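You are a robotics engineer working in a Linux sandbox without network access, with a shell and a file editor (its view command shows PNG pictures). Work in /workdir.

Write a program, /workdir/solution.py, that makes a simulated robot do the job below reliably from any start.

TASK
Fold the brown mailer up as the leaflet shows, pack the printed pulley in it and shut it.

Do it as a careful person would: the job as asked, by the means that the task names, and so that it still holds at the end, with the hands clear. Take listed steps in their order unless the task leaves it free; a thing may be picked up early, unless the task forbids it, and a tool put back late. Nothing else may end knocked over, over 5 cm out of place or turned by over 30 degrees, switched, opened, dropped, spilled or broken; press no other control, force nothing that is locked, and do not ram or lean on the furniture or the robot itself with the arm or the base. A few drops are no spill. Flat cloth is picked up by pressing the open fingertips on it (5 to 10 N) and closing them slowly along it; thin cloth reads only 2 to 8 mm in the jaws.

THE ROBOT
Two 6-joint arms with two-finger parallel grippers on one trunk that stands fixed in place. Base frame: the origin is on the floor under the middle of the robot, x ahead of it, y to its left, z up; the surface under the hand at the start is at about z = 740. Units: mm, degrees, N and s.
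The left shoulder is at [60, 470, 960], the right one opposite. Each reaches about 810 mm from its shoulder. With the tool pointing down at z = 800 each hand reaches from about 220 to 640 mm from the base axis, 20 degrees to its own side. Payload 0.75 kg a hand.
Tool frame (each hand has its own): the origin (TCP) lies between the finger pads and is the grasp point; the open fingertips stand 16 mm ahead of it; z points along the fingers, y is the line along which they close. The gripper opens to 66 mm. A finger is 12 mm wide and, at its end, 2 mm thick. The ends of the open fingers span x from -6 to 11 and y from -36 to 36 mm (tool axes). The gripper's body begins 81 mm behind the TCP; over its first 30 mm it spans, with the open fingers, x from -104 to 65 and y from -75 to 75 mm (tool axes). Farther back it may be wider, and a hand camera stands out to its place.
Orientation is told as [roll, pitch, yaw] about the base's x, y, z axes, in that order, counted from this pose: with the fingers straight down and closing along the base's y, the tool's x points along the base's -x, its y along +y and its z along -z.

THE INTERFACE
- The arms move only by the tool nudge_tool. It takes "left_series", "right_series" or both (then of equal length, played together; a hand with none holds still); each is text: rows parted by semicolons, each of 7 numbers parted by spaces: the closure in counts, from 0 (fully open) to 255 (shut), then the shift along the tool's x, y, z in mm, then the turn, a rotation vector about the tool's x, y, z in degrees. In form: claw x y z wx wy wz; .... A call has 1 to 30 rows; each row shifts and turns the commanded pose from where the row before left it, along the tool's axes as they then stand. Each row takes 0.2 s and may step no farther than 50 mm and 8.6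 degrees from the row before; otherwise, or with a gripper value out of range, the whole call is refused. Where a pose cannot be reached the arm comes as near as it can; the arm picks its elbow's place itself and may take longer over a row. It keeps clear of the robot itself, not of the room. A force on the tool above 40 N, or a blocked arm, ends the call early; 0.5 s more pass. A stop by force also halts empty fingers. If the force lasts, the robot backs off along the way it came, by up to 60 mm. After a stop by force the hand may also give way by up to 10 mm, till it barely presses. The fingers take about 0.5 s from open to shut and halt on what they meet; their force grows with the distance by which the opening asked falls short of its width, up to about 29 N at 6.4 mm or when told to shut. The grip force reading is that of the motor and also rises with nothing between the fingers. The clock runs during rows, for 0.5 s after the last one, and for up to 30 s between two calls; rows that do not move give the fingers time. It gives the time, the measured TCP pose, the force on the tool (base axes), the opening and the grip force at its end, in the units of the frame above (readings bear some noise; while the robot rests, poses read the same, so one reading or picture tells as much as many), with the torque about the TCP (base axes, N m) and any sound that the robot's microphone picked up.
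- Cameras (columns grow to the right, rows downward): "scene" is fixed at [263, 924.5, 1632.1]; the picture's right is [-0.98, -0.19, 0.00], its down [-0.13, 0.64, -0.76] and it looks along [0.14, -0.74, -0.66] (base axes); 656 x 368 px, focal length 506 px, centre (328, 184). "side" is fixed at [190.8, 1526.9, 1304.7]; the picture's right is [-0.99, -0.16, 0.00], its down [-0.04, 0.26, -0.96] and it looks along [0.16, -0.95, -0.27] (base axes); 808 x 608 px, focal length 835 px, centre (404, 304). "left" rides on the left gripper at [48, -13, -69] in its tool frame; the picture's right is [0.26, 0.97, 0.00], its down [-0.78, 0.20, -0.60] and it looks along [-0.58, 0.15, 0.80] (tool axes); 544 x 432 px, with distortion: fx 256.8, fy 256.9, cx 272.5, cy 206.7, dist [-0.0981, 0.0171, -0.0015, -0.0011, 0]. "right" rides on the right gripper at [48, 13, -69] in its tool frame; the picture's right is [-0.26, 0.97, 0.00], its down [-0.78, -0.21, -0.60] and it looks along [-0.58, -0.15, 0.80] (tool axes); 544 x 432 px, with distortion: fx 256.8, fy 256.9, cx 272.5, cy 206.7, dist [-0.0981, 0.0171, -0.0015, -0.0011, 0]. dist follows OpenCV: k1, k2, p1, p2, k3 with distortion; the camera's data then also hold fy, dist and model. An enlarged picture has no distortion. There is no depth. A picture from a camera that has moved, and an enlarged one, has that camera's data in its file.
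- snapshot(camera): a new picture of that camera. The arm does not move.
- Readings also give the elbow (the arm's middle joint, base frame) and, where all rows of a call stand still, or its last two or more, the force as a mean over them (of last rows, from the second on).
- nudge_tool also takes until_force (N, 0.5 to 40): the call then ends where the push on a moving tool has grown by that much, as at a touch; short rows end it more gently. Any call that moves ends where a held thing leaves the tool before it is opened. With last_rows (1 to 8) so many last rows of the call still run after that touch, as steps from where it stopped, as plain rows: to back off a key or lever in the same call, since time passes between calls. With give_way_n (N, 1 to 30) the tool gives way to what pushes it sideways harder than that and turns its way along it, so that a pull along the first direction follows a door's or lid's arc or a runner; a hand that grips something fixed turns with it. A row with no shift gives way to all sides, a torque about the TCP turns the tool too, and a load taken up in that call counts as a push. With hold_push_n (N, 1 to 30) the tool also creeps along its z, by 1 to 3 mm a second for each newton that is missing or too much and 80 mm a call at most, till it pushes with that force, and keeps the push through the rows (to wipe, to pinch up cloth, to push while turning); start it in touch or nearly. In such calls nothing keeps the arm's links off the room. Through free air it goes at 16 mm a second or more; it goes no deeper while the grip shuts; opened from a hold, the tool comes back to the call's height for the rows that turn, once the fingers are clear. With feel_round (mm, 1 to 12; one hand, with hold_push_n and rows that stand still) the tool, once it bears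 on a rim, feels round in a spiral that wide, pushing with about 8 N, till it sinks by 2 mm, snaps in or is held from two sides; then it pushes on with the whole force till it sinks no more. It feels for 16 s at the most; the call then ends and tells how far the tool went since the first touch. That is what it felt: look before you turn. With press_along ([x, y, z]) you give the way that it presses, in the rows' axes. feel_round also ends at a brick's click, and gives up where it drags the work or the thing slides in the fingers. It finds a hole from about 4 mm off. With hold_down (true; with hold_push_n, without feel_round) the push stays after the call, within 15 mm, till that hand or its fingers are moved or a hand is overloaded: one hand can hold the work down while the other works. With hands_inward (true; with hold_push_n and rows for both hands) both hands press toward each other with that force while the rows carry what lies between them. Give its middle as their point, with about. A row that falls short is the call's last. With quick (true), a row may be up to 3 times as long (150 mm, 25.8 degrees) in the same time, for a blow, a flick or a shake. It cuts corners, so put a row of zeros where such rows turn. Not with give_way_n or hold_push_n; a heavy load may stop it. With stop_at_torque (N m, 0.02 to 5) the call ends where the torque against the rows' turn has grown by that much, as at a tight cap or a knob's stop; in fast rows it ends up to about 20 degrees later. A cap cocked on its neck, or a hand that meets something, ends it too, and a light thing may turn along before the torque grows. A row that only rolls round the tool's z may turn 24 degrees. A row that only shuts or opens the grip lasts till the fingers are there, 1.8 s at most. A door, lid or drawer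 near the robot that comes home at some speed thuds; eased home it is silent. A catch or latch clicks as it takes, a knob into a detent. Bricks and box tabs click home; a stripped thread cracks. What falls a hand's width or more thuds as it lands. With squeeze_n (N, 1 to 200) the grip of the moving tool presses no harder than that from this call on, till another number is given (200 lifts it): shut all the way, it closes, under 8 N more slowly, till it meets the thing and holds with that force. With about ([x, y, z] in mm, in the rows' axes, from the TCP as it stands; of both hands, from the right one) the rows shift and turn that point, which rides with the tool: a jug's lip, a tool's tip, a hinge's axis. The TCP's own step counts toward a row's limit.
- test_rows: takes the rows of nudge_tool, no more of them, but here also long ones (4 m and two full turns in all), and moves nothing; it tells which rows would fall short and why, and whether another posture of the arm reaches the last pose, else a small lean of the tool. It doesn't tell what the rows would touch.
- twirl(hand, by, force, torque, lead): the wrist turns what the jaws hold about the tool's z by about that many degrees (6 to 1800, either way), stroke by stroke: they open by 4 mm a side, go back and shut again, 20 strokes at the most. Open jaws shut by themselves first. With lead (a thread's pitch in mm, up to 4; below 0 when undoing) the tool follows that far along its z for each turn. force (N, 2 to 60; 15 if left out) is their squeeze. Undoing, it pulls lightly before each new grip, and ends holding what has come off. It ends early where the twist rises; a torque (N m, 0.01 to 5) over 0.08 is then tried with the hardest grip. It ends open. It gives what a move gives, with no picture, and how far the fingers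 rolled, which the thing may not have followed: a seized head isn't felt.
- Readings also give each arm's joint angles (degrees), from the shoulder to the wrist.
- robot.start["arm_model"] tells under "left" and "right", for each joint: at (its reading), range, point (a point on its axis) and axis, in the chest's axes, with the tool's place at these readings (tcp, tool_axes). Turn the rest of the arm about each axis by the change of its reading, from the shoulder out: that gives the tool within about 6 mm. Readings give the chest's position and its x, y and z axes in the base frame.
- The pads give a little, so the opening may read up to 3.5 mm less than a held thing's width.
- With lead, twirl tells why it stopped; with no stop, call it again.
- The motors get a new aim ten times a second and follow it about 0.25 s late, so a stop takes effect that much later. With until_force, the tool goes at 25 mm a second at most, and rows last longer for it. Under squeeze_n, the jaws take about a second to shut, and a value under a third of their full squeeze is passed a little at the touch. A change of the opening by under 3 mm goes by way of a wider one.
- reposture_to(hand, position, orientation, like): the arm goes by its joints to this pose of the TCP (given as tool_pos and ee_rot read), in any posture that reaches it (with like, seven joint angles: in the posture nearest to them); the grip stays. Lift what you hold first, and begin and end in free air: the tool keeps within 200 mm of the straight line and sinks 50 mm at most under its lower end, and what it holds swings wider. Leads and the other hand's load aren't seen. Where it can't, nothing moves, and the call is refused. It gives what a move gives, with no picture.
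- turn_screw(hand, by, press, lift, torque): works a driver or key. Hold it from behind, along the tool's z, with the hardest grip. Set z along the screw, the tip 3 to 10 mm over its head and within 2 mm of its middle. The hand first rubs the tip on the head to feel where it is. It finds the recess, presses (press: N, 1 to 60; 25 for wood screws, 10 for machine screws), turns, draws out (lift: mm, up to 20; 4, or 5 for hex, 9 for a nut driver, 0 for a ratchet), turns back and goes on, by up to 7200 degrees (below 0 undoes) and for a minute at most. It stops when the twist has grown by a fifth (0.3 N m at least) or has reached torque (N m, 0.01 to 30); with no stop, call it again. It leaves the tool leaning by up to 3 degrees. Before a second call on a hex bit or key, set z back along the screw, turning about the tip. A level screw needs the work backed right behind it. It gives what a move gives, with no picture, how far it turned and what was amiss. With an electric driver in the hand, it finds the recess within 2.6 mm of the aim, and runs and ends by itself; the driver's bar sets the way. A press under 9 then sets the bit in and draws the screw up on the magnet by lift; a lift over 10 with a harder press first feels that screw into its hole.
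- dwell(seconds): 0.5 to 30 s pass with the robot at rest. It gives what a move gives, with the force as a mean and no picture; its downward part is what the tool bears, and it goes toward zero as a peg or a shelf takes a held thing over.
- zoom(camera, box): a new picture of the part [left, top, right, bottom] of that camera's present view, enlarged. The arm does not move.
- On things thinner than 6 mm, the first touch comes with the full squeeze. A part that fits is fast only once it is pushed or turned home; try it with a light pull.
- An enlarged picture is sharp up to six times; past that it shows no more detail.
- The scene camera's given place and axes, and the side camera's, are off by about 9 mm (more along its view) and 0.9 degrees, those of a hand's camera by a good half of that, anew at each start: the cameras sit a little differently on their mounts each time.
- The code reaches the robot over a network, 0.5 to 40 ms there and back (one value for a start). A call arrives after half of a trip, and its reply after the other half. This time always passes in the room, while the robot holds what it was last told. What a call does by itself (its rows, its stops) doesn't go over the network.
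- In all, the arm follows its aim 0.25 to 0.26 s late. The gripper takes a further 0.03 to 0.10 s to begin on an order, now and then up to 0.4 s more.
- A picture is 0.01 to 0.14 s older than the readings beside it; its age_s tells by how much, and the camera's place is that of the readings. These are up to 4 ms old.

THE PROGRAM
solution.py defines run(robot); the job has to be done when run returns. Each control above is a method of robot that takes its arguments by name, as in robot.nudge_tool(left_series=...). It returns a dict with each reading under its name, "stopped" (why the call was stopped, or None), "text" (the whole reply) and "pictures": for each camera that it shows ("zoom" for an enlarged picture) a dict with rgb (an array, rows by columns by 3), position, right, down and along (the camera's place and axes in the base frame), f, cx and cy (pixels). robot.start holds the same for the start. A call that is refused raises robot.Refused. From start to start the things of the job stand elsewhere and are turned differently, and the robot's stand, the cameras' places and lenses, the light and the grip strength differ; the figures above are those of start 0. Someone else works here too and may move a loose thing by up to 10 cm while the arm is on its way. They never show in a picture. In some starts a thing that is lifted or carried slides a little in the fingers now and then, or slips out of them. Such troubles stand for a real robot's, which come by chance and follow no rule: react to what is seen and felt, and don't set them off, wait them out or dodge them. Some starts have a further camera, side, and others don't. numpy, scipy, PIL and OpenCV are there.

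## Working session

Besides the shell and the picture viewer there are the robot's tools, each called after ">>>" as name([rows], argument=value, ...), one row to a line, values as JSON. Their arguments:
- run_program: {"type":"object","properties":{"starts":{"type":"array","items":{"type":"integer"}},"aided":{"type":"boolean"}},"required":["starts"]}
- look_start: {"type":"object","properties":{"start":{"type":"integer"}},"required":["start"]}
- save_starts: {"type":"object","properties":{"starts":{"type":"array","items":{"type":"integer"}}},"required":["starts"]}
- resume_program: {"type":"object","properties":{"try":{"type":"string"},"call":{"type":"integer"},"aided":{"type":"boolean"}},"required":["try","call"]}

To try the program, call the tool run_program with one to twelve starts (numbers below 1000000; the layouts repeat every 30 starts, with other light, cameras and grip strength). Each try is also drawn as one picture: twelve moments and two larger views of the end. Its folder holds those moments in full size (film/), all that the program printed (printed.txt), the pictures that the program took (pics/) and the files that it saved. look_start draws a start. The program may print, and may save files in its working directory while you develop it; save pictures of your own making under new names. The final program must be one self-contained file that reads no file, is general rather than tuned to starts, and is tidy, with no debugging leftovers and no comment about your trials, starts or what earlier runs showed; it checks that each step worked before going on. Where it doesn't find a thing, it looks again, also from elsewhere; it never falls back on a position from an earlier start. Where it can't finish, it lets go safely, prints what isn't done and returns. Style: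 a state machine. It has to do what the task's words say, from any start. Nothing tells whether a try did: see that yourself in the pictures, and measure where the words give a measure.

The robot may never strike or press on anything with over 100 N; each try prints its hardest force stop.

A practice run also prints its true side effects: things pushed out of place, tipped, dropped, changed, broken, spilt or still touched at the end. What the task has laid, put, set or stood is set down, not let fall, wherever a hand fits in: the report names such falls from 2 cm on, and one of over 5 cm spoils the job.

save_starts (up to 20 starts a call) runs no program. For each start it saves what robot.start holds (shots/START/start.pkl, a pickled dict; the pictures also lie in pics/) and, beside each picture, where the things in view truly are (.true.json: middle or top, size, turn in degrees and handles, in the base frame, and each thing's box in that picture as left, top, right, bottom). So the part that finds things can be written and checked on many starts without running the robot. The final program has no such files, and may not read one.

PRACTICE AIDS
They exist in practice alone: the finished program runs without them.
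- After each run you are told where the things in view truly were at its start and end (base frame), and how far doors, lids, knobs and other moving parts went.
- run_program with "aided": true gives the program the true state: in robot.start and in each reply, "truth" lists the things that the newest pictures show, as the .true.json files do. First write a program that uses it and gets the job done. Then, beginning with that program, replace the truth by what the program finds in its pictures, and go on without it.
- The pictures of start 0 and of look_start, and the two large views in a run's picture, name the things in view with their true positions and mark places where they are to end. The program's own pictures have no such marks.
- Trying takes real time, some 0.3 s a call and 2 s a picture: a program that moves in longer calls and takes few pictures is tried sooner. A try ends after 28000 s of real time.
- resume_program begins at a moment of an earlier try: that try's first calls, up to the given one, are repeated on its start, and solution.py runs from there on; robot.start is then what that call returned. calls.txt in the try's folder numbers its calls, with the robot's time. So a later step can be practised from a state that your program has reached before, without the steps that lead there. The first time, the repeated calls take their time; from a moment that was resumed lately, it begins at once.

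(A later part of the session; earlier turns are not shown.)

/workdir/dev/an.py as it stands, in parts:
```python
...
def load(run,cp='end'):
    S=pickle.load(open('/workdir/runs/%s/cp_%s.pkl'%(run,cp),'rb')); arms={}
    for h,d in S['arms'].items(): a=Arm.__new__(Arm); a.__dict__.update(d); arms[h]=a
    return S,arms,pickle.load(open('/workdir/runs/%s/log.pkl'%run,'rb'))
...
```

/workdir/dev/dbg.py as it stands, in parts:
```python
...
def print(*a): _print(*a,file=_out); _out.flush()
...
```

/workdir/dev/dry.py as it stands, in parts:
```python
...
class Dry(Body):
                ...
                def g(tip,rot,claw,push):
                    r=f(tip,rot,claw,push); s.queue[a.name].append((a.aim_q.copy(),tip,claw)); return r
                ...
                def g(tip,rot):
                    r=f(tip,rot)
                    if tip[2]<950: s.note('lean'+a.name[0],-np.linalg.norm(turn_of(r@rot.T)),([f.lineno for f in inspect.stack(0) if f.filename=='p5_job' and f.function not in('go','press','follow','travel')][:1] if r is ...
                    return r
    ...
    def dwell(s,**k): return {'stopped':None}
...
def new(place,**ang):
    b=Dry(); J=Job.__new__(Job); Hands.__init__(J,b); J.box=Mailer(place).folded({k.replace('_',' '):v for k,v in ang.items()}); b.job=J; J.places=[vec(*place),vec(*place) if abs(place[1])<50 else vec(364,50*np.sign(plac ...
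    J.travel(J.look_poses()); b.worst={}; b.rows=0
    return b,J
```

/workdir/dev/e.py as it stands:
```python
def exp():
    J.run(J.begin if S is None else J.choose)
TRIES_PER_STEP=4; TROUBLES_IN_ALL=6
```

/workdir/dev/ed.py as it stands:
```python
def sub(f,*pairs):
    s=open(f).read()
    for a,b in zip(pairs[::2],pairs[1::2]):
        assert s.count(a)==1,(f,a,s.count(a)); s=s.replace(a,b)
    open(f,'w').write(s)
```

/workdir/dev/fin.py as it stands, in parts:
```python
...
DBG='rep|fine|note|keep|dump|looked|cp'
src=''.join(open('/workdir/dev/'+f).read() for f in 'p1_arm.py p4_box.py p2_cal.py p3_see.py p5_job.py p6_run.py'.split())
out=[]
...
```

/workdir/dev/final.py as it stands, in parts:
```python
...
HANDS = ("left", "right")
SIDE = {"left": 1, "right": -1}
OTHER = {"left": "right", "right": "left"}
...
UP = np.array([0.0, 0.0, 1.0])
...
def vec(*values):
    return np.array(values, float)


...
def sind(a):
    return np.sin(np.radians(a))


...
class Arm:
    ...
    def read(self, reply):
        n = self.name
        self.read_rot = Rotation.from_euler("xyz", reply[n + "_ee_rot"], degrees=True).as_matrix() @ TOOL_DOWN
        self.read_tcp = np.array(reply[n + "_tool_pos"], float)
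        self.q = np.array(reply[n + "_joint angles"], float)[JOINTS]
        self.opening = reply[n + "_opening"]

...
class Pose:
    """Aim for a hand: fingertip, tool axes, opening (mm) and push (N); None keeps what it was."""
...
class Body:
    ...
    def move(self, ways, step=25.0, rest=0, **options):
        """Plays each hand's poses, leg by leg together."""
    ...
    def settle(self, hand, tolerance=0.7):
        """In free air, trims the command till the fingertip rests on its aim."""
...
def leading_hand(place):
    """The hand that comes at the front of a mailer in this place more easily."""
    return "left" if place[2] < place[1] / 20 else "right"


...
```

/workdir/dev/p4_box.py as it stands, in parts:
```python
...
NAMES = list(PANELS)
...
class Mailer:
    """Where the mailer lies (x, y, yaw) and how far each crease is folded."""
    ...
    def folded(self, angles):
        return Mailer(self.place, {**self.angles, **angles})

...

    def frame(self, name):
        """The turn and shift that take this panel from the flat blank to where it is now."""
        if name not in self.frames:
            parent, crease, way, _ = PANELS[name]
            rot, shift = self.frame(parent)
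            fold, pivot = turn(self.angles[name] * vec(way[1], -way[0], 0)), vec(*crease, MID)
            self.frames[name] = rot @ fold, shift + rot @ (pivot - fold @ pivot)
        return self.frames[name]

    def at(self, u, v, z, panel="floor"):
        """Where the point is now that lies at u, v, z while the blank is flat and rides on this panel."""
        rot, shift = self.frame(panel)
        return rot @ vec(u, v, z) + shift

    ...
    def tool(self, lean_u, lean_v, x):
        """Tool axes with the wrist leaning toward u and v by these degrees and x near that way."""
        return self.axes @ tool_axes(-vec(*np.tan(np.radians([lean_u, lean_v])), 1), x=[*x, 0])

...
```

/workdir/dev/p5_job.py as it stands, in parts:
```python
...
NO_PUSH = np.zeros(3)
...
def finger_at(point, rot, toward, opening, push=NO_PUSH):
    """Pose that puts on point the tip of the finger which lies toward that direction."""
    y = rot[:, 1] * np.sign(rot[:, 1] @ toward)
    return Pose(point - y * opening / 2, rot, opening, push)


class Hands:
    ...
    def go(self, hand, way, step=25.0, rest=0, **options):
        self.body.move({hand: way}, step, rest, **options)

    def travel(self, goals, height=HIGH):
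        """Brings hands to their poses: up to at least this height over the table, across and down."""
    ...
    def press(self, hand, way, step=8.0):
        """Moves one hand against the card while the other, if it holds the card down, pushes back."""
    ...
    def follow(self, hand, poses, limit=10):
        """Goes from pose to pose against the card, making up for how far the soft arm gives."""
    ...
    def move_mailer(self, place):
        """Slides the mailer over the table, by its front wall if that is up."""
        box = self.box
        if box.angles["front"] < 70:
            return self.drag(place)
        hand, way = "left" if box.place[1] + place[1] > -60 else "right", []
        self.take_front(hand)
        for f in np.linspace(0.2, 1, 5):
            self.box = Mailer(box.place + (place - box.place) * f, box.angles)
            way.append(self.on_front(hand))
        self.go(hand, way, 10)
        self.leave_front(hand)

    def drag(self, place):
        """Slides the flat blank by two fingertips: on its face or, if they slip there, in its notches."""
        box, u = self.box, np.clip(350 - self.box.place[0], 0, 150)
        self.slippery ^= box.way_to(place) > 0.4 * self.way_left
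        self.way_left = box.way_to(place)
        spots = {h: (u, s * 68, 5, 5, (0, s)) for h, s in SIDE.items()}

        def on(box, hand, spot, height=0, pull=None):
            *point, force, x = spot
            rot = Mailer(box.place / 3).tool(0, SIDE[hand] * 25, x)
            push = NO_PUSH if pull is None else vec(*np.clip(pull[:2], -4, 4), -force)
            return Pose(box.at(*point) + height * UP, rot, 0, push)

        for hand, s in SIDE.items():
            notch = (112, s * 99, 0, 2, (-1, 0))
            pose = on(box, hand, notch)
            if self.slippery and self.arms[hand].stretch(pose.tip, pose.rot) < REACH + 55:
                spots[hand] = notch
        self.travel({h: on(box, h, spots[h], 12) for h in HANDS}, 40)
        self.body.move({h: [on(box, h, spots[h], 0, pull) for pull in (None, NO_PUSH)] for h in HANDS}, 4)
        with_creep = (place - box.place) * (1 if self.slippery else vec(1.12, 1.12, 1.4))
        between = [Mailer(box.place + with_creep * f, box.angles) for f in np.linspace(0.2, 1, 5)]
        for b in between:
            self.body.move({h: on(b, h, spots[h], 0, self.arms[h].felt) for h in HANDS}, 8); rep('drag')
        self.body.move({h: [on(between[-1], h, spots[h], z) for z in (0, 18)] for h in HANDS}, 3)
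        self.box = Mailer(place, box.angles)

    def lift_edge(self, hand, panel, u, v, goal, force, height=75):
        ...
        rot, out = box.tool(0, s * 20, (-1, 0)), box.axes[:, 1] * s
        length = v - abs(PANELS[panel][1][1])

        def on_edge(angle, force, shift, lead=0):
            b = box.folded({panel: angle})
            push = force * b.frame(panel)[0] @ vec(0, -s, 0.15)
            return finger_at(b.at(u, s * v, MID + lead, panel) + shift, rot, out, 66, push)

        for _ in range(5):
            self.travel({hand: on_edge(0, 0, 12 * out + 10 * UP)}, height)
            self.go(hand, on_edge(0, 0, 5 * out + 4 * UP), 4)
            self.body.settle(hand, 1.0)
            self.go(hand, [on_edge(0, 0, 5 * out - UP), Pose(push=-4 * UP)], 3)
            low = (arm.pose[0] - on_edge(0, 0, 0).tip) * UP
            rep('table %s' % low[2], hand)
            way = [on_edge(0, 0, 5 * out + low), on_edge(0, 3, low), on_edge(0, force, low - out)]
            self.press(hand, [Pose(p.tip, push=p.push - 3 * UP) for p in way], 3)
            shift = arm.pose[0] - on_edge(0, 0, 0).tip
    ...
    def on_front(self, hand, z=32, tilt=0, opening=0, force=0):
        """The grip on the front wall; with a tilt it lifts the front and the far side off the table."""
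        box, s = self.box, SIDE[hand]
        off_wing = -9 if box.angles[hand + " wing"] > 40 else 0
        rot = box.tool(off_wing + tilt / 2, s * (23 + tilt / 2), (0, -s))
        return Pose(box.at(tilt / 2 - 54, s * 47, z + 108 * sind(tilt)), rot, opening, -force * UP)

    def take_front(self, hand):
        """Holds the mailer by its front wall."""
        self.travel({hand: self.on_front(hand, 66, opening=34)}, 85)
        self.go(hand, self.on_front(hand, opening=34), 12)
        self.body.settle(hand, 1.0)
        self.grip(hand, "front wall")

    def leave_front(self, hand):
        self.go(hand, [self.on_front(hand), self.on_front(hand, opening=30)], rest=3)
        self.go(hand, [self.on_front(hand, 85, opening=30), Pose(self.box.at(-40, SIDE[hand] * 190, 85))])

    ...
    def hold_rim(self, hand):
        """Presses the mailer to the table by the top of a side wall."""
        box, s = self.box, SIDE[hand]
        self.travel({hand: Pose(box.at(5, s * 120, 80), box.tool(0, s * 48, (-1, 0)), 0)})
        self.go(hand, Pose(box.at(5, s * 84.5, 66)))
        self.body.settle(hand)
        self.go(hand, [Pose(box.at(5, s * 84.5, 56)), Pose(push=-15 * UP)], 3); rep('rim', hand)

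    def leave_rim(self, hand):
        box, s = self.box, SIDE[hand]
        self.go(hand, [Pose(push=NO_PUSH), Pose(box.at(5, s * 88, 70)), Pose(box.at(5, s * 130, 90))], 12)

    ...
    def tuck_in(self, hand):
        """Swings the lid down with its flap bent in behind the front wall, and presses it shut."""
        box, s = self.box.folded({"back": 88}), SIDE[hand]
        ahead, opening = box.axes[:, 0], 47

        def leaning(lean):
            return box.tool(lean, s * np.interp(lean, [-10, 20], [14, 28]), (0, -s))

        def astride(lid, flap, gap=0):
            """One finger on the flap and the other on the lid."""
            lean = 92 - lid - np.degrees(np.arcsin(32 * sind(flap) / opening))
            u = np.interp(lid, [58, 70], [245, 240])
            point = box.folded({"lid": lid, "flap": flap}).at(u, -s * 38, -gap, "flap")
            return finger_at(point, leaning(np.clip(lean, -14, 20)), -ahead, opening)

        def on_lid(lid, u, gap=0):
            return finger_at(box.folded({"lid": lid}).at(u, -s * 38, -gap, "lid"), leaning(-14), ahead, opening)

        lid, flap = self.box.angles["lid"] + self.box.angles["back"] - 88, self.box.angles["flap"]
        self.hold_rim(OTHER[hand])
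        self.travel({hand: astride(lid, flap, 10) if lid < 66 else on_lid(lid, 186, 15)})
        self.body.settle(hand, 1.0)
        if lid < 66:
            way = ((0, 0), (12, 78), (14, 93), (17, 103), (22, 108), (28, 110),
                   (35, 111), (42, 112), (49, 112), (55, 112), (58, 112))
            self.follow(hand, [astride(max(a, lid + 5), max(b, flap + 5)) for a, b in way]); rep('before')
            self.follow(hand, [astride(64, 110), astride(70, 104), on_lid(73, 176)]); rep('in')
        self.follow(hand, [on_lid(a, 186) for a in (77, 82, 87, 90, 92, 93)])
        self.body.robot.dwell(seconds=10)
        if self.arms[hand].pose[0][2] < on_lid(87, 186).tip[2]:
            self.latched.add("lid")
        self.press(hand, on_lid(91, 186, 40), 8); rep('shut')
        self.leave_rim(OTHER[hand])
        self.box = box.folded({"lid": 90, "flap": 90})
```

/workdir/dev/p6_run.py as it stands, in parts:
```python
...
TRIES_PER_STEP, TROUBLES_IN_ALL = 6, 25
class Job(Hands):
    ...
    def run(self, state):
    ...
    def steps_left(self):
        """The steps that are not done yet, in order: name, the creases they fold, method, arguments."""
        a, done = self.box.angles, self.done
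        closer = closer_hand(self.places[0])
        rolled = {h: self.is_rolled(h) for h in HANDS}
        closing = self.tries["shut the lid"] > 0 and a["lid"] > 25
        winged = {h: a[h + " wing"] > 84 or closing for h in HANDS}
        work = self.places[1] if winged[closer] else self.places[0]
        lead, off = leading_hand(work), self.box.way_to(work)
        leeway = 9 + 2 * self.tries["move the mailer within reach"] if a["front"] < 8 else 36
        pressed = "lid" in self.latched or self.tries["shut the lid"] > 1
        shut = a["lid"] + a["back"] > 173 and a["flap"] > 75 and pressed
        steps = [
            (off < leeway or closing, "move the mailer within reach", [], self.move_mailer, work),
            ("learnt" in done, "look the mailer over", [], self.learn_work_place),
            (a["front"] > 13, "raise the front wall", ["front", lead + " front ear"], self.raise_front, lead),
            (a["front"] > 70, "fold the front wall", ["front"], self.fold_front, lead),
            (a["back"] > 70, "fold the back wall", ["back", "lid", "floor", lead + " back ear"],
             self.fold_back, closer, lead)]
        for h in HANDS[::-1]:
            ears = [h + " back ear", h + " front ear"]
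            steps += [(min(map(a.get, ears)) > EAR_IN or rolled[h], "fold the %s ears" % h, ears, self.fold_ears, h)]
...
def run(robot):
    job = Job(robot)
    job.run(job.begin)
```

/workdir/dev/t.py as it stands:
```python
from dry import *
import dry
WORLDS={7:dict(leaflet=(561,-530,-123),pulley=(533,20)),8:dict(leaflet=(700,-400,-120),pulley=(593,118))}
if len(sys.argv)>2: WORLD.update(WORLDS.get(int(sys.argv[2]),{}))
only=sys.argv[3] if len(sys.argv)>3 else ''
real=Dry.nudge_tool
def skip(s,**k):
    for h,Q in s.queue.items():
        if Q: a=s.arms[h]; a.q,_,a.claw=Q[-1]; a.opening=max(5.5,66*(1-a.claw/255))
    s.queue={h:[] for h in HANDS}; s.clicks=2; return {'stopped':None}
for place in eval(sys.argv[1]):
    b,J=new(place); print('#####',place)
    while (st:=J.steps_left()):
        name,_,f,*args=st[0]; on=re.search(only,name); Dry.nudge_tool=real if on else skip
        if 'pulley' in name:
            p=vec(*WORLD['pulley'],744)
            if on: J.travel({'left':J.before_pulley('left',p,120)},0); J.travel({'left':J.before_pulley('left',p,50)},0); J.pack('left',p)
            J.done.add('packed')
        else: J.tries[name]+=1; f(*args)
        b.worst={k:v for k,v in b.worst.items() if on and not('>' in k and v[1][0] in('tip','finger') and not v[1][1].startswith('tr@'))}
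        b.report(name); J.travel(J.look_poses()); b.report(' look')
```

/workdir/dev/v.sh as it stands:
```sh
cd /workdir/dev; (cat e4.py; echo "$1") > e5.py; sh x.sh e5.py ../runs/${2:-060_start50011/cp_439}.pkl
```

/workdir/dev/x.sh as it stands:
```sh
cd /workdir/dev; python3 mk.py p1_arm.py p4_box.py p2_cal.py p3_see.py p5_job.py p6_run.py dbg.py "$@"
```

```bash
cd /workdir/runs; cat 066_start50011/out.txt 067_start50011/out.txt | cut -c1-420; python3 - <<EOF
import pickle
log=pickle.load(open('063_start50011/log.pkl','rb'))
for n,name,k,r in log[14:34]:
    T={t['name']:t for t in r.get('truth',[])}; g=lambda k:T.get('brown mailer '+k,{}).get('now',-1); m=T.get('brown mailer',{})
    print(n,name[:3],r['clock'],k.get('left_series','')[:3],r['left_opening'],r['left_finger_force'],r['left_wrist_force'],r['right_wrist_force'],g('lid'),g('tuck flap'),m.get('centre'),m.get('tilt'),(r['stopped'] or '')[:18])
print(log[20][3]['text'])
EOF
```

```text
6,52:66.0/0 12,64:47.2/0 14,79:47.2/0 19,93:47.3/1 18,101:47.5/1 24,110:44.8/3
200 23,115:46.6/4 22,118:45.7/3 22,120:44.8/3 21,120:46.0/3 20,120:46.1/2 19,123:45.4/3 18,120:47.9/2 box 367,-17,-6 t0 
15 18,120:47.8/3 18,120:47.8/3 18,120:47.8/2 18,120:47.8/3 18,120:47.8/2 18,120:47.8/2 18,121:47.8/2 
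8 18,121:47.8/3 18,121:47.8/2 18,121:47.8/3 18,121:47.8/2 18,121:47.8/2 18,121:47.8/3 18,121:47.8/2 
5 18,121:47.8/3 18,121:47.8/2 18,121:47.8/2 18,121:47.8/2 18,121:47.8/2 18,121:47.8/2 18,121:47.8/2 
200 18,121:47.8/2 18,121:47.8/2 18,121:47.8/2 18,121:47.6/2 18,121:47.6/2 18,121:47.6/2 18,121:47.6/2 box 367,-16,-6 t0 
6,52:66.0/0 10,65:47.2/0 14,82:47.3/0 17,95:47.3/1 18,100:47.6/1 22,111:44.6/3
6 22,112:50.3/2 22,117:46.3/3 20,120:44.9/2 19,120:46.6/3 18,119:48.7/2 18,121:48.5/3 17,121:48.7/4 box 367,-17,-6 t0 
200 ! 3,123:47.8/1 3,123:47.8/1 4,123:47.8/1 4,123:47.8/1 4,123:47.8/1 4,123:47.8/1 4,123:47.8/1 box 356,-16,-4 t0 
6 4,123:47.8/1 4,124:47.0/2 4,124:47.0/2 4,124:47.0/2 4,124:47.0/1 4,124:47.0/1 4,124:47.0/1 
454 nud 933.2 73  45.0 2.8 [-3.1, 3.9, 5.8] [0.4, 2.6, 10.9] 18.5 114.9 [368.0, -18.0, 741.0] 0 
455 nud 934.7 73  45.8 4.2 [-3.6, 4.2, 2.8] [1.9, 1.8, 9.6] 19.5 118.8 [367.0, -18.0, 741.0] 0 
456 nud 936.3 73  51.2 2.7 [7.2, -8.8, 6.1] [0.2, 3.5, 11.6] 23.4 120.9 [365.0, -18.0, 741.0] 0 
457 nud 937.8 73  45.1 4.1 [7.1, -6.4, 3.0] [-0.3, 3.0, 12.1] 32.0 129.8 [361.0, -18.0, 741.0] 0 
458 nud 939.3 73  45.4 4.2 [5.6, -6.0, 3.6] [-0.4, 1.8, 9.3] 38.8 132.8 [356.0, -18.0, 741.0] 0 
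459 nud 940.8 73  48.7 4.6 [3.9, -5.7, 3.3] [0.3, 0.2, 11.0] 45.6 131.3 [356.0, -18.0, 741.0] 0 
460 nud 941.7 73  50.5 1.6 [-1.4, 2.6, 1.6] [-0.4, 0.6, 11.7] 46.1 129.7 [356.0, -18.0, 741.0] 0 stopped in row 1 (
461 dwe 942.7  45.4 2.4 [1.7, -1.2, 2.2] [0.0, 1.7, 11.6] 40.2 135.5 [354.0, -18.0, 741.0] 0 
462 rep 944.0  46.6 2.3 [2.4, -2.2, 1.2] [-0.5, 1.7, 10.9] 36.4 135.9 [354.0, -18.0, 741.0] 0 
463 nud 946.1 73  45.6 4.7 [3.8, 0.1, 4.1] [1.6, 1.3, 9.4] 33.7 137.2 [346.0, -19.0, 741.0] 0 
464 nud 947.9 73  48.1 4.1 [6.2, -2.0, 1.2] [0.7, 2.4, 11.5] 41.7 137.1 [340.0, -19.0, 741.0] 0 
465 nud 948.7 73  48.2 4.7 [6.2, -3.5, 6.5] [1.3, 2.3, 12.1] 45.1 136.7 [340.0, -19.0, 741.0] 0 
466 nud 950.2 73  48.0 1.4 [-0.7, 1.8, 2.9] [-0.9, 0.8, 11.2] 44.0 138.3 [329.0, -19.0, 742.0] 0 stopped in row 2 (
467 dwe 951.3  50.4 2.3 [-0.4, 1.1, 1.1] [-1.3, 2.0, 11.5] 39.6 134.6 [329.0, -19.0, 741.0] 0 
468 rep 952.5  45.4 2.4 [2.9, -3.3, 0.7] [-1.4, 1.6, 12.0] 33.0 137.9 [329.0, -19.0, 742.0] 0 
469 nud 954.5 73  46.4 5.8 [7.1, -4.6, 4.7] [-0.2, 2.5, 9.6] 43.1 142.6 [325.0, -19.0, 741.0] 0 
470 nud 955.9 73  48.2 10.7 [9.7, -4.0, 6.4] [-2.2, 1.4, 10.2] 48.3 142.1 [319.0, -18.0, 741.0] 0 
471 nud 956.6 73  50.8 2.0 [0.0, 1.5, 0.4] [-2.9, 1.0, 12.9] 45.6 138.5 [319.0, -18.0, 741.0] 0 stopped in row 1 (
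472 dwe 957.7  51.2 1.8 [-0.1, -0.8, 0.9] [-2.9, 1.1, 12.2] 41.9 137.6 [319.0, -18.0, 742.0] 0 
473 rep 959.0  45.4 2.9 [2.3, -2.1, -0.3] [-2.1, 0.7, 12.6] 37.3 143.4 [318.0, -18.0, 741.0] 0 
clock: 941.7
left_tool_pos: [352.9, -43.3, 837.5]
left_ee_rot: [-2.3, 17.5, 88.6]
left_wrist_force: [-1.4, 2.6, 1.6]
left_torque: [-0.02, -0.04, 0.06]
left_opening: 50.5
left_finger_force: 1.6
left_joint angles: [57.7, 44.9, 0.0, 65.1, 9.5, 54.4, 142.2]
left_elbow: [196.0, 254.9, 1129.9]
right_tool_pos: [373.4, -111.2, 815.8]
right_ee_rot: [49.1, 1.7, -7.1]
right_wrist_force: [-0.4, 0.6, 11.7]
right_still pressing with: 10
right_torque: [0.11, 0.0, 0.03]
right_opening: 0.0
right_finger_force: 25.8
right_joint angles: [34.9, 28.6, 0.0, 117.2, 93.9, 35.3, -39.9]
right_elbow: [220.9, -358.1, 1195.1]
left joints allow a turn about the tool's z of: [310.0, -30.0]
chest position: [-0.2, 0.1, 960.0]
chest axes: [[1.0, 0.0, 0.0002], [0.0, 1.0, -0.0001], [-0.0002, 0.0001, 1.0]]
stopped in row 1 (left hand): the held thing left the tool; the commanded pose is now the measured one
```

```bash
cd /workdir/dev; mkdir -p old/v60; cp p*.py old/v60/; python3 - <<'EOF'
from ed import sub
sub('p5_job.py','''        ahead, opening = box.axes[:, 0], 47

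        def leaning(lean):
            return box.tool(lean, s * np.interp(lean, [-10, 20], [14, 28]), (0, -s))
''','''        ahead, span = box.axes[:, 0], 47

        def leaning(slope):
            """The open hand stands askew, so that its fingertips are only the span apart across the creases."""
            aside = np.interp(slope, [-10, 20], [12, 24])
            return box.tool(slope - 0.7 * aside, s * aside, (-0.6, s * 0.8))
''','''            lean = 92 - lid - np.degrees(np.arcsin(32 * sind(flap) / opening))
''','''            slope = 92 - lid - np.degrees(np.arcsin(32 * sind(flap) / span))
''','''at(u, -s * 38, -gap, "flap")
            return finger_at(point, leaning(np.clip(lean, -14, 20)), -ahead, opening)''','''at(u, -s * 38, -gap, "flap")
            return finger_at(point - 3 * ahead, leaning(np.clip(slope, -14, 20)), -ahead, 66)''',
'''at(u, -s * 38, -gap, "lid"), leaning(-14), ahead, opening)''','''at(u, 0, -gap, "lid"), leaning(-14), ahead, 66)''')
EOF
cat > /tmp/g.py <<'EOF'
import sys; sys.path.insert(0,'/workdir/dev')
from dry import *
np.set_printoptions(precision=1)
box=Mailer((0,0,0))
for slope in (20,10,0,-5,-14):
    aside=np.interp(slope,[-10,20],[12,24]); R=box.tool(slope-.7*aside,aside,(-.6,.8)); y=R[:,1]*np.sign(R[0,1])*66
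    print(slope,y,np.degrees(np.arctan2(-y[2],y[0])).round(),np.hypot(y[0],y[2]).round(1),R[:,0]*5)
EOF
python3 /tmp/g.py; python3 t.py "[(364,-20,-5),(364,20,5),(345,-35,-8),(385,-45,-2)]" 0 'shut'
```

```text
20 [ 50.4  37.8 -19.6] 21.0 54.1 [-3.2  3.6 -1.4]
10 [ 52.1  39.1 -10.6] 11.0 53.2 [-3.1  3.6 -1.5]
0 [52.8 39.6 -0.9] 1.0 52.8 [-2.9  3.8 -1.6]
-5 [52.7 39.5  4.1] -4.0 52.9 [-2.7  3.8 -1.7]
-14 [51.8 38.8 13.1] -14.0 53.4 [-2.5  3.9 -1.9]
##### (364, -20, -5)
##### (364, 20, 5)
##### (345, -35, -8)
##### (385, -45, -2)
```

```bash
cd /workdir/dev; cat > /tmp/g.py <<'EOF'
import sys; sys.path.insert(0,'/workdir/dev')
from dry import *
for place in [(364,-20,-5),(364,20,5),(345,-35,-8),(385,-45,-2),(340,0,-12)]:
    b,J=new(place); J.box=J.box.folded({n:90 for n in NAMES if n not in('floor','lid','flap')}).folded({'flap':52,'lid':5}); J.done.add('packed')
    J.tuck_in(leading_hand(place)); print(place,{k:(round(float(v[0])),)+(v[1] if k in('hands','limit') else ()) for k,v in b.worst.items() if '>' not in k})
EOF
python3 /tmp/g.py
cat > e4.py <<'EOF'
def exp():
    global rep,note
    O=[]; X=[]
    h=leading_hand(J.places[1])
    def F(t='',_=None):
        T={t['name']:t for t in spy.last.get('truth',[])}; g=lambda k:T.get('brown mailer '+k,{}).get('now',-1)
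        m=T.get('brown mailer',{}); x=vec(*m.get('centre',[0,0])[:2],m.get('yaw',0)); X.append(x)
        O.append('%.0f,%.0f:%.1f/%.0f'%(g('lid'),g('tuck flap'),spy.last[h+'_opening'],spy.last[h+'_finger_force'])+('[%d %d %d]'%tuple(x-X[0]) if abs(x-X[0]).max()>1 else ''))
    rep=F; note=lambda *a: O.append('!') if a[0]=='STOP' else None
    try: J.tuck_in(h)
    finally: print(' '.join(O),J.latched)
EOF
sh v.sh ''
```

```text
(364, -20, -5) {'leanr': (0,), 'speed': (-11,), 'miss': (0,), 'q5': (35,), 'limit': (22, 'l', 2, 'tr@tuck_in:518'), 'hands': (31, np.str_('mount'), np.str_('rail'), 'tuck_in:524'), 'table': (65,), 'stand': (37,), 'leaflet': (197,), 'leanl': (-1,)}
(364, 20, 5) {'leanl': (0,), 'speed': (-11,), 'miss': (0,), 'q5': (35,), 'limit': (22, 'r', 2, 'tr@tuck_in:518'), 'hands': (31, np.str_('rail'), np.str_('mount'), 'tuck_in:524'), 'table': (65,), 'stand': (37,), 'leaflet': (197,), 'leanr': (-1,)}
(345, -35, -8) {'leanr': (0,), 'speed': (-11,), 'miss': (0,), 'q5': (33,), 'limit': (21, 'l', 2, 'tr@tuck_in:518'), 'hands': (31, np.str_('mount'), np.str_('rail'), 'tuck_in:524'), 'table': (65,), 'stand': (24,), 'leaflet': (223,), 'leanl': (-2,)}
(385, -45, -2) {'leanl': (0,), 'speed': (-10,), 'miss': (0,), 'q5': (35,), 'limit': (32, 'l', 2, 'hold_rim:466'), 'hands': (31, np.str_('rail'), np.str_('mount'), 'tuck_in:524'), 'table': (65,), 'stand': (59,), 'leaflet': (158,), 'leanr': (0,)}
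(340, 0, -12) {'leanr': (0,), 'speed': (-12,), 'miss': (0,), 'q5': (27,), 'limit': (27, 'l', 2, 'tr@tuck_in:518'), 'hands': (31, np.str_('mount'), np.str_('rail'), 'tuck_in:524'), 'table': (65,), 'stand': (21,), 'leaflet': (239,), 'leanl': (0,)}
resume at call 439
```

>>> resume_program(try="060_start50011", call=439, aided=true)

```text
start 50011: the program ran to its end; ended at 958 s after 37 calls; force stops 0; side effects: none; picture: runs/072_start50011/film.png
truly, at the start (base frame, mm): brown mailer middle [393.0, 18.0, 741.0], turned -96.0 degrees; printed pulley middle [562.0, 301.0, 756.0], turned 72.0 degrees; brown mailer inside top [397.0, 17.0, 743.0], turned -96.0 degrees; brown mailer left inner wall middle [410.0, 191.0, 741.0], turned to 0.0 degrees (shut 90.0, open 0.0); order tray middle [562.0, 301.0, 745.0], turned 72.0 degrees; brown mailer left wall top middle [407.0, 162.0, 741.0], turned to 0.0 degrees (shut 90.0, open 0.0); brown mailer left outer wall middle [404.0, 132.0, 741.0], turned to -0.0 degrees (shut 90.0, open 0.0); brown mailer left front ear middle [325.0, 133.0, 741.0], turned to -0.0 degrees (shut 90.0, open 0.0); brown mailer left back ear middle [482.0, 118.0, 741.0], turned to 0.0 degrees (shut 90.0, open 0.0); brown mailer right front ear middle [304.0, -83.0, 741.0], turned to -0.0 degrees (shut 90.0, open 0.0); brown mailer front wall middle [313.0, 25.0, 741.0], turned to 0.0 degrees (shut 90.0, open 0.0); brown mailer right outer wall middle [382.0, -97.0, 741.0], turned to -0.0 degrees (shut 90.0, open 0.0); brown mailer right wall top middle [379.0, -127.0, 741.0], turned to 0.0 degrees (shut 90.0, open 0.0); brown mailer left lid wing middle [562.0, 98.0, 741.0], turned to 0.0 degrees (shut 90.0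, open 0.0); brown mailer right inner wall middle [376.0, -156.0, 741.0], turned to 0.0 degrees (shut 90.0, open 0.0); brown mailer right back ear middle [461.0, -98.0, 741.0], turned to 0.0 degrees (shut 90.0, open 0.0)
truly, at the end (base frame, mm): brown mailer middle [364.0, -18.0, 741.0], turned -95.0 degrees; printed pulley middle [372.0, -18.0, 755.0], turned 1.0 degrees; brown mailer inside top [368.0, -18.0, 743.0], turned -95.0 degrees; brown mailer right wall top middle [357.0, -103.0, 794.0], turned to 93.9 degrees (shut 90.0, open 0.0); brown mailer lid middle [365.0, -18.0, 792.0], turned to 91.1 degrees (shut 90.0, open 0.0); brown mailer front wall middle [310.0, -13.0, 768.0], turned to 88.9 degrees (shut 90.0, open 0.0); brown mailer tuck flap middle [313.0, -14.0, 767.0], turned to 88.5 degrees (shut 90.0, open 0.0); brown mailer right outer wall middle [357.0, -106.0, 768.0], turned to 89.5 degrees (shut 90.0, open 0.0); brown mailer right lid wing middle [358.0, -94.0, 773.0], turned to 91.2 degrees (shut 90.0, open 0.0); brown mailer right inner wall middle [357.0, -99.0, 768.0], turned to 85.3 degrees (shut 90.0, open 0.0); brown mailer right back ear middle [387.0, -106.0, 766.0], turned to 89.5 degrees (shut 90.0, open 0.0); brown mailer left wall top middle [372.0, 67.0, 795.0], turned to 88.0 degrees (shut 90.0, open 0.0); brown mailer left lid wing middle [371.0, 57.0, 773.0], turned to 93.4 degrees (shut 90.0, open 0.0); brown mailer back wall middle [418.0, -23.0, 768.0], turned to 91.4 degrees (shut 90.0, open 0.0); brown mailer left front ear middle [341.0, 69.0, 767.0], turned to 89.5 degrees (shut 90.0, open 0.0); brown mailer left inner wall middle [372.0, 63.0, 769.0], turned to 91.2 degrees (shut 90.0, open 0.0)
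truly, parts that move: brown mailer left inner wall turns from 90 (shut) to 0 (open) degrees: 0 at the start, 0 to 91.2 on the way, 91.2 at the end; brown mailer left wall top turns from 90 (shut) to 0 (open) degrees: 0 at the start, 0 to 88.1 on the way, 88 at the end; brown mailer left outer wall turns from 90 (shut) to 0 (open) degrees: -0 at the start, -0 to 89.5 on the way, 89.5 at the end; brown mailer left front ear turns from 90 (shut) to 0 (open) degrees: -0 at the start, -0 to 89.5 on the way, 89.5 at the end; brown mailer left back ear turns from 90 (shut) to 0 (open) degrees: 0 at the start, 0 to 89.4 on the way, 89.4 at the end; brown mailer right front ear turns from 90 (shut) to 0 (open) degrees: -0 at the start, -0 to -0 on the way, -0 at the end; brown mailer front wall turns from 90 (shut) to 0 (open) degrees: 0 at the start, 0 to 89.7 on the way, 88.9 at the end; brown mailer right outer wall turns from 90 (shut) to 0 (open) degrees: -0 at the start, -0 to 90.5 on the way, 89.5 at the end
```

```bash
cd /workdir; cat runs/072*/out.txt
```

```text
6,52:66.0/0 11,60:66.0/0 14,78:66.0/0 17,90:66.0/0 19,96:66.0/0 24,103:66.0/0 24,103:66.0/0 31,111:66.0/0 39,113:66.0/0 50,114:66.0/1 56,116:66.0/0 60,116:66.0/0 60,116:66.0/0 64,115:66.0/0 68,113:66.0/0 68,112:66.0/0 68,112:66.0/0 76,100:66.0/0[-2 2 1] 80,98:66.0/0[-2 2 1] 83,96:66.0/0[-2 2 1] 85,94:66.0/0[-2 2 1] 90,90:66.0/0[-2 2 1] 91,88:66.0/0[-2 1 1] 91,88:66.0/0[-2 1 1] {'right', 'left', 'lid'}
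```

```bash
cd /workdir/dev; python3 - <<'EOF'
from ed import sub
s=open('p5_job.py').read()
a=s.index('        lid, flap = self.box.angles["lid"] + self.box.angles["back"] - 88')
s=s[:a]+'''        lid, flap = self.box.angles["lid"] + self.box.angles["back"] - 88, self.box.angles["flap"]
        tucking = ((0, 0), (12, 78), (14, 93), (17, 103), (22, 108), (28, 110),
                   (35, 111), (42, 112), (49, 112), (55, 112), (58, 112))
        way = [on_lid(lid, 186, 15)]
        if lid < 66:
            way = [astride(lid, flap, 10)] + [astride(max(a, lid + 5), max(b, flap + 5)) for a, b in tucking]
            way += [astride(64, 110), astride(70, 104), on_lid(73, 176)]
        way += [on_lid(a, 186) for a in (77, 82, 87, 90, 92, 93)]
        self.hold_rim(OTHER[hand])
        self.travel({hand: way[0]})
        self.body.settle(hand, 1.0)
        for pose in way[1:]:
            self.follow(hand, [pose])
            jammed = np.linalg.norm(arm.aim[0] - arm.pose[0]) > 14
            if jammed:
                break
        if not jammed and arm.pose[0][2] < on_lid(87, 186).tip[2]:
            self.body.robot.dwell(seconds=10)
            self.latched.add("lid")
        self.press(hand, [Pose(arm.pose[0] + rise * UP, push=NO_PUSH) for rise in (15, 120)], 10); rep('shut')
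        self.leave_rim(OTHER[hand])
        self.box = box.folded({"lid": 25, "flap": 70} if jammed else {"lid": 90, "flap": 90})
'''
open('p5_job.py','w').write(s)
sub('p5_job.py','''        box, s = self.box.folded({"back": 88}), SIDE[hand]
''','''        box, s, arm = self.box.folded({"back": 88}), SIDE[hand], self.arms[hand]
''','''            return finger_at(box.folded({"lid": lid}).at(u, 0, -gap, "lid"), leaning(-14), ahead, 66)''',
'''            point = box.folded({"lid": lid}).at(u, 0, -gap, "lid")
            return finger_at(point, leaning(np.interp(lid, [73, 87], [-14, -6])), ahead, 66)''',
'''        """Slides the mailer over the table, by its front wall if that is up."""
        box = self.box
        if box.angles["front"] < 70:
            return self.drag(place)
        hand, way = "left" if box.place[1] + place[1] > -60 else "right", []
        self.take_front(hand)
        for f in np.linspace(0.2, 1, 5):
            self.box = Mailer(box.place + (place - box.place) * f, box.angles)
            way.append(self.on_front(hand))
        self.go(hand, way, 10)
        self.leave_front(hand)
''','''        """Slides the mailer over the table, by the walls that stand by now."""
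        if min(self.box.angles[h + " outer"] for h in HANDS) > 85:
            self.slide_by_sides(place)
        elif self.box.angles["front"] > 70:
            self.slide_by_front(place)
        else:
            self.slide_flat(place)
        self.box = Mailer(place, self.box.angles)

    def slide_by_sides(self, place):
        def beside(box, s, v, force=0):
            return Pose(box.at(0, s * v, 25), box.tool(0, s * 45, (-1, 0)), 0, -s * force * box.axes[:, 1])

        between = [self.box] + self.box.toward(place)
        self.travel({h: beside(self.box, s, 112) for h, s in SIDE.items()})
        self.body.move({h: [beside(self.box, s, 91)] + [beside(b, s, 91, 3) for b in between]
                        + [beside(between[-1], s, v) for v in (91, 125)] for h, s in SIDE.items()}, 6)

    def slide_by_front(self, place):
        hand, way = "left" if self.box.place[1] + place[1] > -60 else "right", []
        self.take_front(hand)
        for box in self.box.toward(place):
            self.box = box
            way.append(self.on_front(hand))
        self.go(hand, way, 10)
        self.leave_front(hand)
''','def drag(self, place):','def slide_flat(self, place):',
'''        with_creep = (place - box.place) * (1 if self.slippery else vec(1.12, 1.12, 1.4))
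        between = [Mailer(box.place + with_creep * f, box.angles) for f in np.linspace(0.2, 1, 5)]
''','''        creep = (place - box.place) * (0 if self.slippery else vec(0.12, 0.12, 0.4))
        between = box.toward(place + creep)
''','''for z in (0, 18)] for h in HANDS}, 3)
        self.box = Mailer(place, box.angles)
''','''for z in (0, 18)] for h in HANDS}, 3)
''','''        off_wing = -9 if box.angles[hand + " wing"] > 40 else 0
        rot = box.tool(off_wing + tilt / 2,''','''        rot = box.tool(tilt / 2,''')
sub('p4_box.py','''    def frame(self, name):''','''    def toward(self, place):
        """The mailer at five places on its way to this one."""
        return [Mailer(between, self.angles) for between in np.linspace(self.place, place, 6)[1:]]

    def frame(self, name):''')
sub('p6_run.py','''        closing = self.tries["shut the lid"] > 0 and a["lid"] > 25
        winged = {h: a[h + " wing"] > 84 or closing for h in HANDS}''','''        winged = {h: a[h + " wing"] > 84 or self.tries["shut the lid"] > 0 and a["lid"] > 15 for h in HANDS}''','(off < leeway or closing,','(off < leeway or shut,')
EOF
python3 /tmp/g.py | cut -c1-260;  python3 t.py "[(356,-175,-3)]" 7 'move'; grep -n "doubts" p3_see.py; sed -n '/^def find_mailer/,/^def /p' p3_see.py
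cat > e6.py <<'EOF'
def exp():
    h=leading_hand(J.places[1]); b=J.box
    J.box=Mailer(b.place+SHIFT,b.angles); J.tries['shut the lid']+=1; J.doubts=['lid','flap']; J.step=[J.tuck_in,h]
    J.run(J.act)
TRIES_PER_STEP=4; TROUBLES_IN_ALL=4
SHIFT=vec(-16,0,0)
EOF
sh x.sh e6.py ../runs/060_start50011/cp_439.pkl
```

```text
(364, -20, -5) {'leanr': (0,), 'speed': (-11,), 'miss': (0,), 'q5': (35,), 'limit': (22, 'l', 2, 'tr@tuck_in:539'), 'hands': (28, np.str_('mount'), np.str_('rail'), 'tuck_in:542'), 'table': (65,), 'stand': (55,), 'leaflet': (197,), 'leanl': (-1,)}
(364, 20, 5) {'leanl': (0,), 'speed': (-11,), 'miss': (0,), 'q5': (35,), 'limit': (22, 'r', 2, 'tr@tuck_in:539'), 'hands': (28, np.str_('rail'), np.str_('mount'), 'tuck_in:542'), 'table': (65,), 'stand': (55,), 'leaflet': (197,), 'leanr': (-1,)}
(345, -35, -8) {'leanr': (0,), 'speed': (-11,), 'miss': (0,), 'q5': (33,), 'limit': (21, 'l', 2, 'tr@tuck_in:539'), 'hands': (28, np.str_('mount'), np.str_('rail'), 'tuck_in:542'), 'table': (65,), 'stand': (36,), 'leaflet': (223,), 'leanl': (-2,)}
(385, -45, -2) {'leanl': (0,), 'speed': (-10,), 'miss': (0,), 'q5': (35,), 'limit': (32, 'l', 2, 'hold_rim:479'), 'hands': (28, np.str_('rail'), np.str_('mount'), 'tuck_in:542'), 'table': (65,), 'stand': (74,), 'leaflet': (158,), 'leanr': (0,)}
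(340, 0, -12) {'leanr': (0,), 'speed': (-12,), 'miss': (0,), 'q5': (27,), 'limit': (27, 'l', 2, 'tr@tuck_in:539'), 'hands': (28, np.str_('mount'), np.str_('rail'), 'tuck_in:542'), 'table': (65,), 'stand': (31,), 'leaflet': (239,), 'leanl': (0,)}
##### (356, -175, -3)
move the mailer within reach | R>lid 0 mount slide_by_sides:92; R>flap 0 mount slide_by_sides:92
def find_mailer(views, expected, doubted, locked):
    """The mailer as the pictures show it, and the share of its outline that fits."""
    raised = [n for n in NAMES if expected.frame(n)[0][2, 2] < cosd(3) and n not in doubted + locked]
    found = []
    for attempt in range(4):
        box = search_place(views, found[-1][0] if attempt > 1 else expected) if attempt else expected
        box = refine_mailer(views, box, raised)[0]
        for _ in range(2):
            box, share = refine_mailer(views, search_folds(views, box, doubted), raised + doubted)
            if share > 0.93 and np.linalg.norm(box.place - expected.place) < 3:
                break
        found.append((box, share))
        if share > 0.88:
            break
    return max(found, key=lambda f: f[1])


PULLEY_RADIUS, PULLEY_HEIGHT, TRAY_FLOOR = 24.0, 24.0, 4.0


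def hull_middle(px):
resume at call 439
```

>>> resume_program(try="060_start50011", call=439, aided=true)

```text
start 50011: the program ran to its end; ended at 1082 s after 99 calls; force stops 0; side effects: none; picture: runs/073_start50011/film.png
truly, at the start (base frame, mm): brown mailer middle [393.0, 18.0, 741.0], turned -96.0 degrees; printed pulley middle [562.0, 301.0, 756.0], turned 72.0 degrees; brown mailer inside top [397.0, 17.0, 743.0], turned -96.0 degrees; brown mailer left inner wall middle [410.0, 191.0, 741.0], turned to 0.0 degrees (shut 90.0, open 0.0); order tray middle [562.0, 301.0, 745.0], turned 72.0 degrees; brown mailer left wall top middle [407.0, 162.0, 741.0], turned to 0.0 degrees (shut 90.0, open 0.0); brown mailer left outer wall middle [404.0, 132.0, 741.0], turned to -0.0 degrees (shut 90.0, open 0.0); brown mailer left front ear middle [325.0, 133.0, 741.0], turned to -0.0 degrees (shut 90.0, open 0.0); brown mailer left back ear middle [482.0, 118.0, 741.0], turned to 0.0 degrees (shut 90.0, open 0.0); brown mailer right front ear middle [304.0, -83.0, 741.0], turned to -0.0 degrees (shut 90.0, open 0.0); brown mailer front wall middle [313.0, 25.0, 741.0], turned to 0.0 degrees (shut 90.0, open 0.0); brown mailer right outer wall middle [382.0, -97.0, 741.0], turned to -0.0 degrees (shut 90.0, open 0.0); brown mailer right wall top middle [379.0, -127.0, 741.0], turned to 0.0 degrees (shut 90.0, open 0.0); brown mailer left lid wing middle [562.0, 98.0, 741.0], turned to 0.0 degrees (shut 90.0, open 0.0); brown mailer right inner wall middle [376.0, -156.0, 741.0], turned to 0.0 degrees (shut 90.0, open 0.0); brown mailer right back ear middle [461.0, -98.0, 741.0], turned to 0.0 degrees (shut 90.0, open 0.0)
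truly, at the end (base frame, mm): brown mailer middle [370.0, -16.0, 741.0], turned -96.0 degrees; printed pulley middle [378.0, -17.0, 755.0], turned 0.0 degrees; brown mailer left wall top middle [380.0, 69.0, 795.0], turned to 88.0 degrees (shut 90.0, open 0.0); brown mailer right wall top middle [361.0, -101.0, 794.0], turned to 92.9 degrees (shut 90.0, open 0.0); brown mailer left outer wall middle [380.0, 72.0, 768.0], turned to 89.4 degrees (shut 90.0, open 0.0); brown mailer left lid wing middle [382.0, 59.0, 773.0], turned to 93.4 degrees (shut 90.0, open 0.0); brown mailer right outer wall middle [361.0, -104.0, 768.0], turned to 89.5 degrees (shut 90.0, open 0.0); brown mailer left inner wall middle [379.0, 65.0, 769.0], turned to 91.3 degrees (shut 90.0, open 0.0); brown mailer right lid wing middle [366.0, -93.0, 773.0], turned to 91.0 degrees (shut 90.0, open 0.0); brown mailer right inner wall middle [362.0, -97.0, 768.0], turned to 86.3 degrees (shut 90.0, open 0.0); brown mailer right back ear middle [393.0, -104.0, 768.0], turned to 89.4 degrees (shut 90.0, open 0.0); brown mailer lid middle [374.0, -16.0, 792.0], turned to 95.0 degrees (shut 90.0, open 0.0); brown mailer front wall middle [317.0, -10.0, 768.0], turned to 89.6 degrees (shut 90.0, open 0.0); brown mailer tuck flap middle [321.0, -11.0, 767.0], turned to 84.0 degrees (shut 90.0, open 0.0); brown mailer back wall middle [425.0, -22.0, 768.0], turned to 87.4 degrees (shut 90.0, open 0.0); order tray middle [562.0, 301.0, 745.0], turned 72.0 degrees
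truly, parts that move: brown mailer left inner wall turns from 90 (shut) to 0 (open) degrees: 0 at the start, 0 to 91.3 on the way, 91.3 at the end; brown mailer left wall top turns from 90 (shut) to 0 (open) degrees: 0 at the start, 0 to 88.1 on the way, 88 at the end; brown mailer left outer wall turns from 90 (shut) to 0 (open) degrees: -0 at the start, -0 to 89.5 on the way, 89.4 at the end; brown mailer left front ear turns from 90 (shut) to 0 (open) degrees: -0 at the start, -0 to -0 on the way, -0 at the end; brown mailer left back ear turns from 90 (shut) to 0 (open) degrees: 0 at the start, 0 to 89.5 on the way, 89.4 at the end; brown mailer right front ear turns from 90 (shut) to 0 (open) degrees: -0 at the start, -0 to -0 on the way, -0 at the end; brown mailer front wall turns from 90 (shut) to 0 (open) degrees: 0 at the start, 0 to 89.7 on the way, 89.6 at the end; brown mailer right outer wall turns from 90 (shut) to 0 (open) degrees: -0 at the start, -0 to 90.5 on the way, 89.5 at the end
```

```bash
cd /workdir; cat runs/073*/out.txt | sed 's/f\[[^]]*\] //' | cut -c1-130
```

```text
   rim #443 R [6 -82 56] lag [-0.5 -2.9 -0.1] box 367,-18,-6 t0 F=90 B=86 lid=6 flap=52 rbe=90 lo=89 lt=88 li=91 ro=90 rt=94 ri=87
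   #449 L [40 -18 168] lag [-2.2 -0.9 -2.0] box 368,-18,-6 t0 lid=11 flap=59 lbe=89
   #450 L [27 -19 159] lag [-0.6 0.4 -9] lid=19 flap=62
   #451 L [25 -19 149] lag [-0.7 0.0 -9] lid=22 flap=69
   #452 L [19 -20 135] lag [1.6 0.7 -4] lid=29 flap=77
   #453 L [14 -20 123] lag [1.6 0.9 0.8] lid=37 flap=79
   #454 L [6 -20 111] lag [2.4 1.2 4] lid=48 flap=72
   #455 L [-0.9 -20 102] lag [1.7 0.9 5] lid=58 flap=58
   #456 L [-6 -18 95] lag [1.3 -0.2 5] lid=64
   #457 L [-9 -17 90] lag [-1.1 -1.4 2.3] lid=68
   #458 L [-13 -16 84] lag [-1.4 -1.9 2.0] lid=72
   #459 L [-15 -18 83] lag [-1.0 -0.2 -0.6] 
   #460 L [-20 -20 80] lag [1.1 1.9 -1.5] lid=75
   #461 L [-22 -20 74] lag [-0.9 1.1 -2.2] lid=78
   #462 L [-29 -17 70] lag [-5 -2.8 1.8] B=88 flap=53
   #463 L [-46 -17 68] lag [-0.1 -2.9 2.9] B=90
   #464 L [-50 -20 66] lag [2.8 0.4 -0.6] lid=82
   #465 L [-50 -22 61] lag [1.6 1.8 -1.2] lid=86 flap=51
   #466 L [-50 -21 60] lag [1.4 1.6 -4] flap=40
   #467 L [-50 -21 59] lag [1.1 1.6 -5] flap=36
   #468 L [-50 -21 58] lag [1.1 1.7 -6] lid=87 flap=29
   shut #470 L [-53 -21 175] lag [2.9 -0.1 2.8] R [6 -81 56] lag [-1.4 -4 -0.1] lid=54 flap=37
LOOK #474 0.99 (373 -16 -5) F=91 B=91 lid=54 flap=37 lfe=90 rfe=90 lbe=90 rbe=90 lo=90 lt=90 li=90 ro=90 rt=90 ri=90 lw=96 rw=91 |
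LOOK #477 1.00 (373 -16 -5) lid=54 flap=37 | err [5 1.8 0.7] 
STEP fold the flap
   rim #484 R [6 -82 56] lag [-0.7 -2.7 -0.5] 
   grip 2.2 #490 L [-62 58 105] lag [0.0 1.6 -2.2] box 369,-17,-6 t0 lid=58 flap=40
   peak #491 L [-50 58 82] lag [0.8 1.7 1.7] box 368,-17,-6 t0 lid=60 flap=93
   flap #496 L [-61 125 95] lag [0.7 -0.4 1.0] R [6 -129 90] lag [-0.7 -1.3 0.1] lid=54 flap=53
LOOK #499 0.99 (373 -16 -5) flap=52 | err [5 0.7 0.8] 
STEP shut the lid
   rim #506 R [6 -82 56] lag [-0.8 -2.5 -0.1] 
   #511 L [-42 -19 96] lag [1.9 1.2 -0.0] box 369,-17,-6 t0 lid=60 flap=55
   #512 L [-38 -20 90] lag [5 1.6 0.2] lid=62 flap=66
   #513 L [-32 -20 85] lag [5 1.7 0.1] flap=84
   #514 L [-27 -20 83] lag [5 1.4 -0.2] box 370,-16,-6 t0 flap=98
   #515 L [-22 -20 81] lag [2.5 1.7 -0.1] flap=109
   #516 L [-18 -20 81] lag [0.1 1.9 -1.0] flap=116
   #517 L [-17 -19 81] lag [-0.8 1.1 -1.2] flap=118
   #518 L [-16 -19 81] lag [-1.0 0.8 -0.8] 
   #519 L [-17 -19 80] lag [0.1 1.0 -0.5] 
   #520 L [-16 -19 80] lag [-0.7 0.4 -0.5] 
   #521 L [-16 -19 80] lag [-0.9 0.3 -0.3] 
   #522 L [-16 -16 75] lag [-3 -2.7 3] B=86 lid=69
   #523 L [-17 -15 74] lag [-6 -3 -1.5] lid=71 flap=114
   #524 L [-26 -14 70] lag [-8 -5 1.6] lid=76 flap=97
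   #525 L [-41 -15 68] lag [-4 -5 2.7] lid=80
   #526 L [-50 -20 67] lag [1.9 0.3 -1.4] lid=83 flap=94
   #527 L [-51 -23 61] lag [2.0 3 -0.9] lid=88 flap=90
   #528 L [-51 -23 57] lag [2.1 2.9 -0.5] lid=92 flap=87
   #529 L [-51 -22 54] lag [1.6 1.9 -0.6] 
   #530 L [-50 -21 52] lag [1.1 0.9 0.0] lid=94 flap=85
   shut #532 L [-51 -20 168] lag [1.1 -0.6 4] R [7 -81 56] lag [-2.5 -4 -0.3] 
LOOK #536 1.00 (375 -14 -6) lid=99 flap=90 | err [5 1.7 0.5] flap=90!84
The mailer is folded and shut, with the pulley in it.
```

```bash
cd /workdir/dev; python3 - <<'EOF'
from ed import sub
sub('p5_job.py','''        if lid < 66:
            way = [astride(lid, flap, 10)] + [astride(max(a, lid + 5), max(b, flap + 5)) for a, b in tucking]
''','''        if lid < 66 or flap < 80:
            way = [astride(lid, flap, 10)] + [astride(max(a, min(lid + 5, 56)), max(b, flap + 5)) for a, b in tucking]
''','''        for _ in range(5):
            self.go(hand, Pose(box.at(u, s * 84, 5)''','''        for _ in range(7):
            self.go(hand, Pose(box.at(u, s * 84, 5)''')
EOF
sh x.sh e.py; grep -E 'STEP roll|dragged #.* o |click|Trouble' ../runs/060_start60018/out.txt | cut -c1-90 | uniq | head -40
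```

```text
STEP roll the left side
   dragged #264 [-17 83 13] o 8.2 Fz 15 [None, None, None] None
   dragged #269 [-16 83 13] o 8.2 Fz 14 [None, None, None] None
   dragged #274 [-16 84 13] o 8.2 Fz 12 [None, None, None] None
   dragged #279 [-16 83 13] o 8.2 Fz 11 [None, None, None] None
   dragged #284 [-16 84 13] o 8.2 Fz 13 [None, None, None] None
STEP roll the left side
   dragged #328 [-18 84 13] o 8.2 Fz 15 [None, None, None] None
   dragged #333 [-17 84 13] o 8.4 Fz 16 [None, None, None] None
   dragged #338 [-17 85 13] o 8.4 Fz 13 [None, None, None] None
   dragged #343 [-17 84 13] o 8.4 Fz 14 [None, None, None] None
  # 348 heard click, click
  # 348 heard: click, click
   dragged #348 [-17 85 14] o 8.4 Fz 14 [None, None, None] None
STEP roll the right side
   dragged #404 [-17 -85 13] o 8.2 Fz 16 [None, None, None] None
   dragged #409 [-17 -85 13] o 8.4 Fz 17 [None, None, None] None
  # 414 heard click, click
  # 414 heard: click, click
   dragged #414 [-17 -85 15] o 8.4 Fz 17 [None, None, None] None
```

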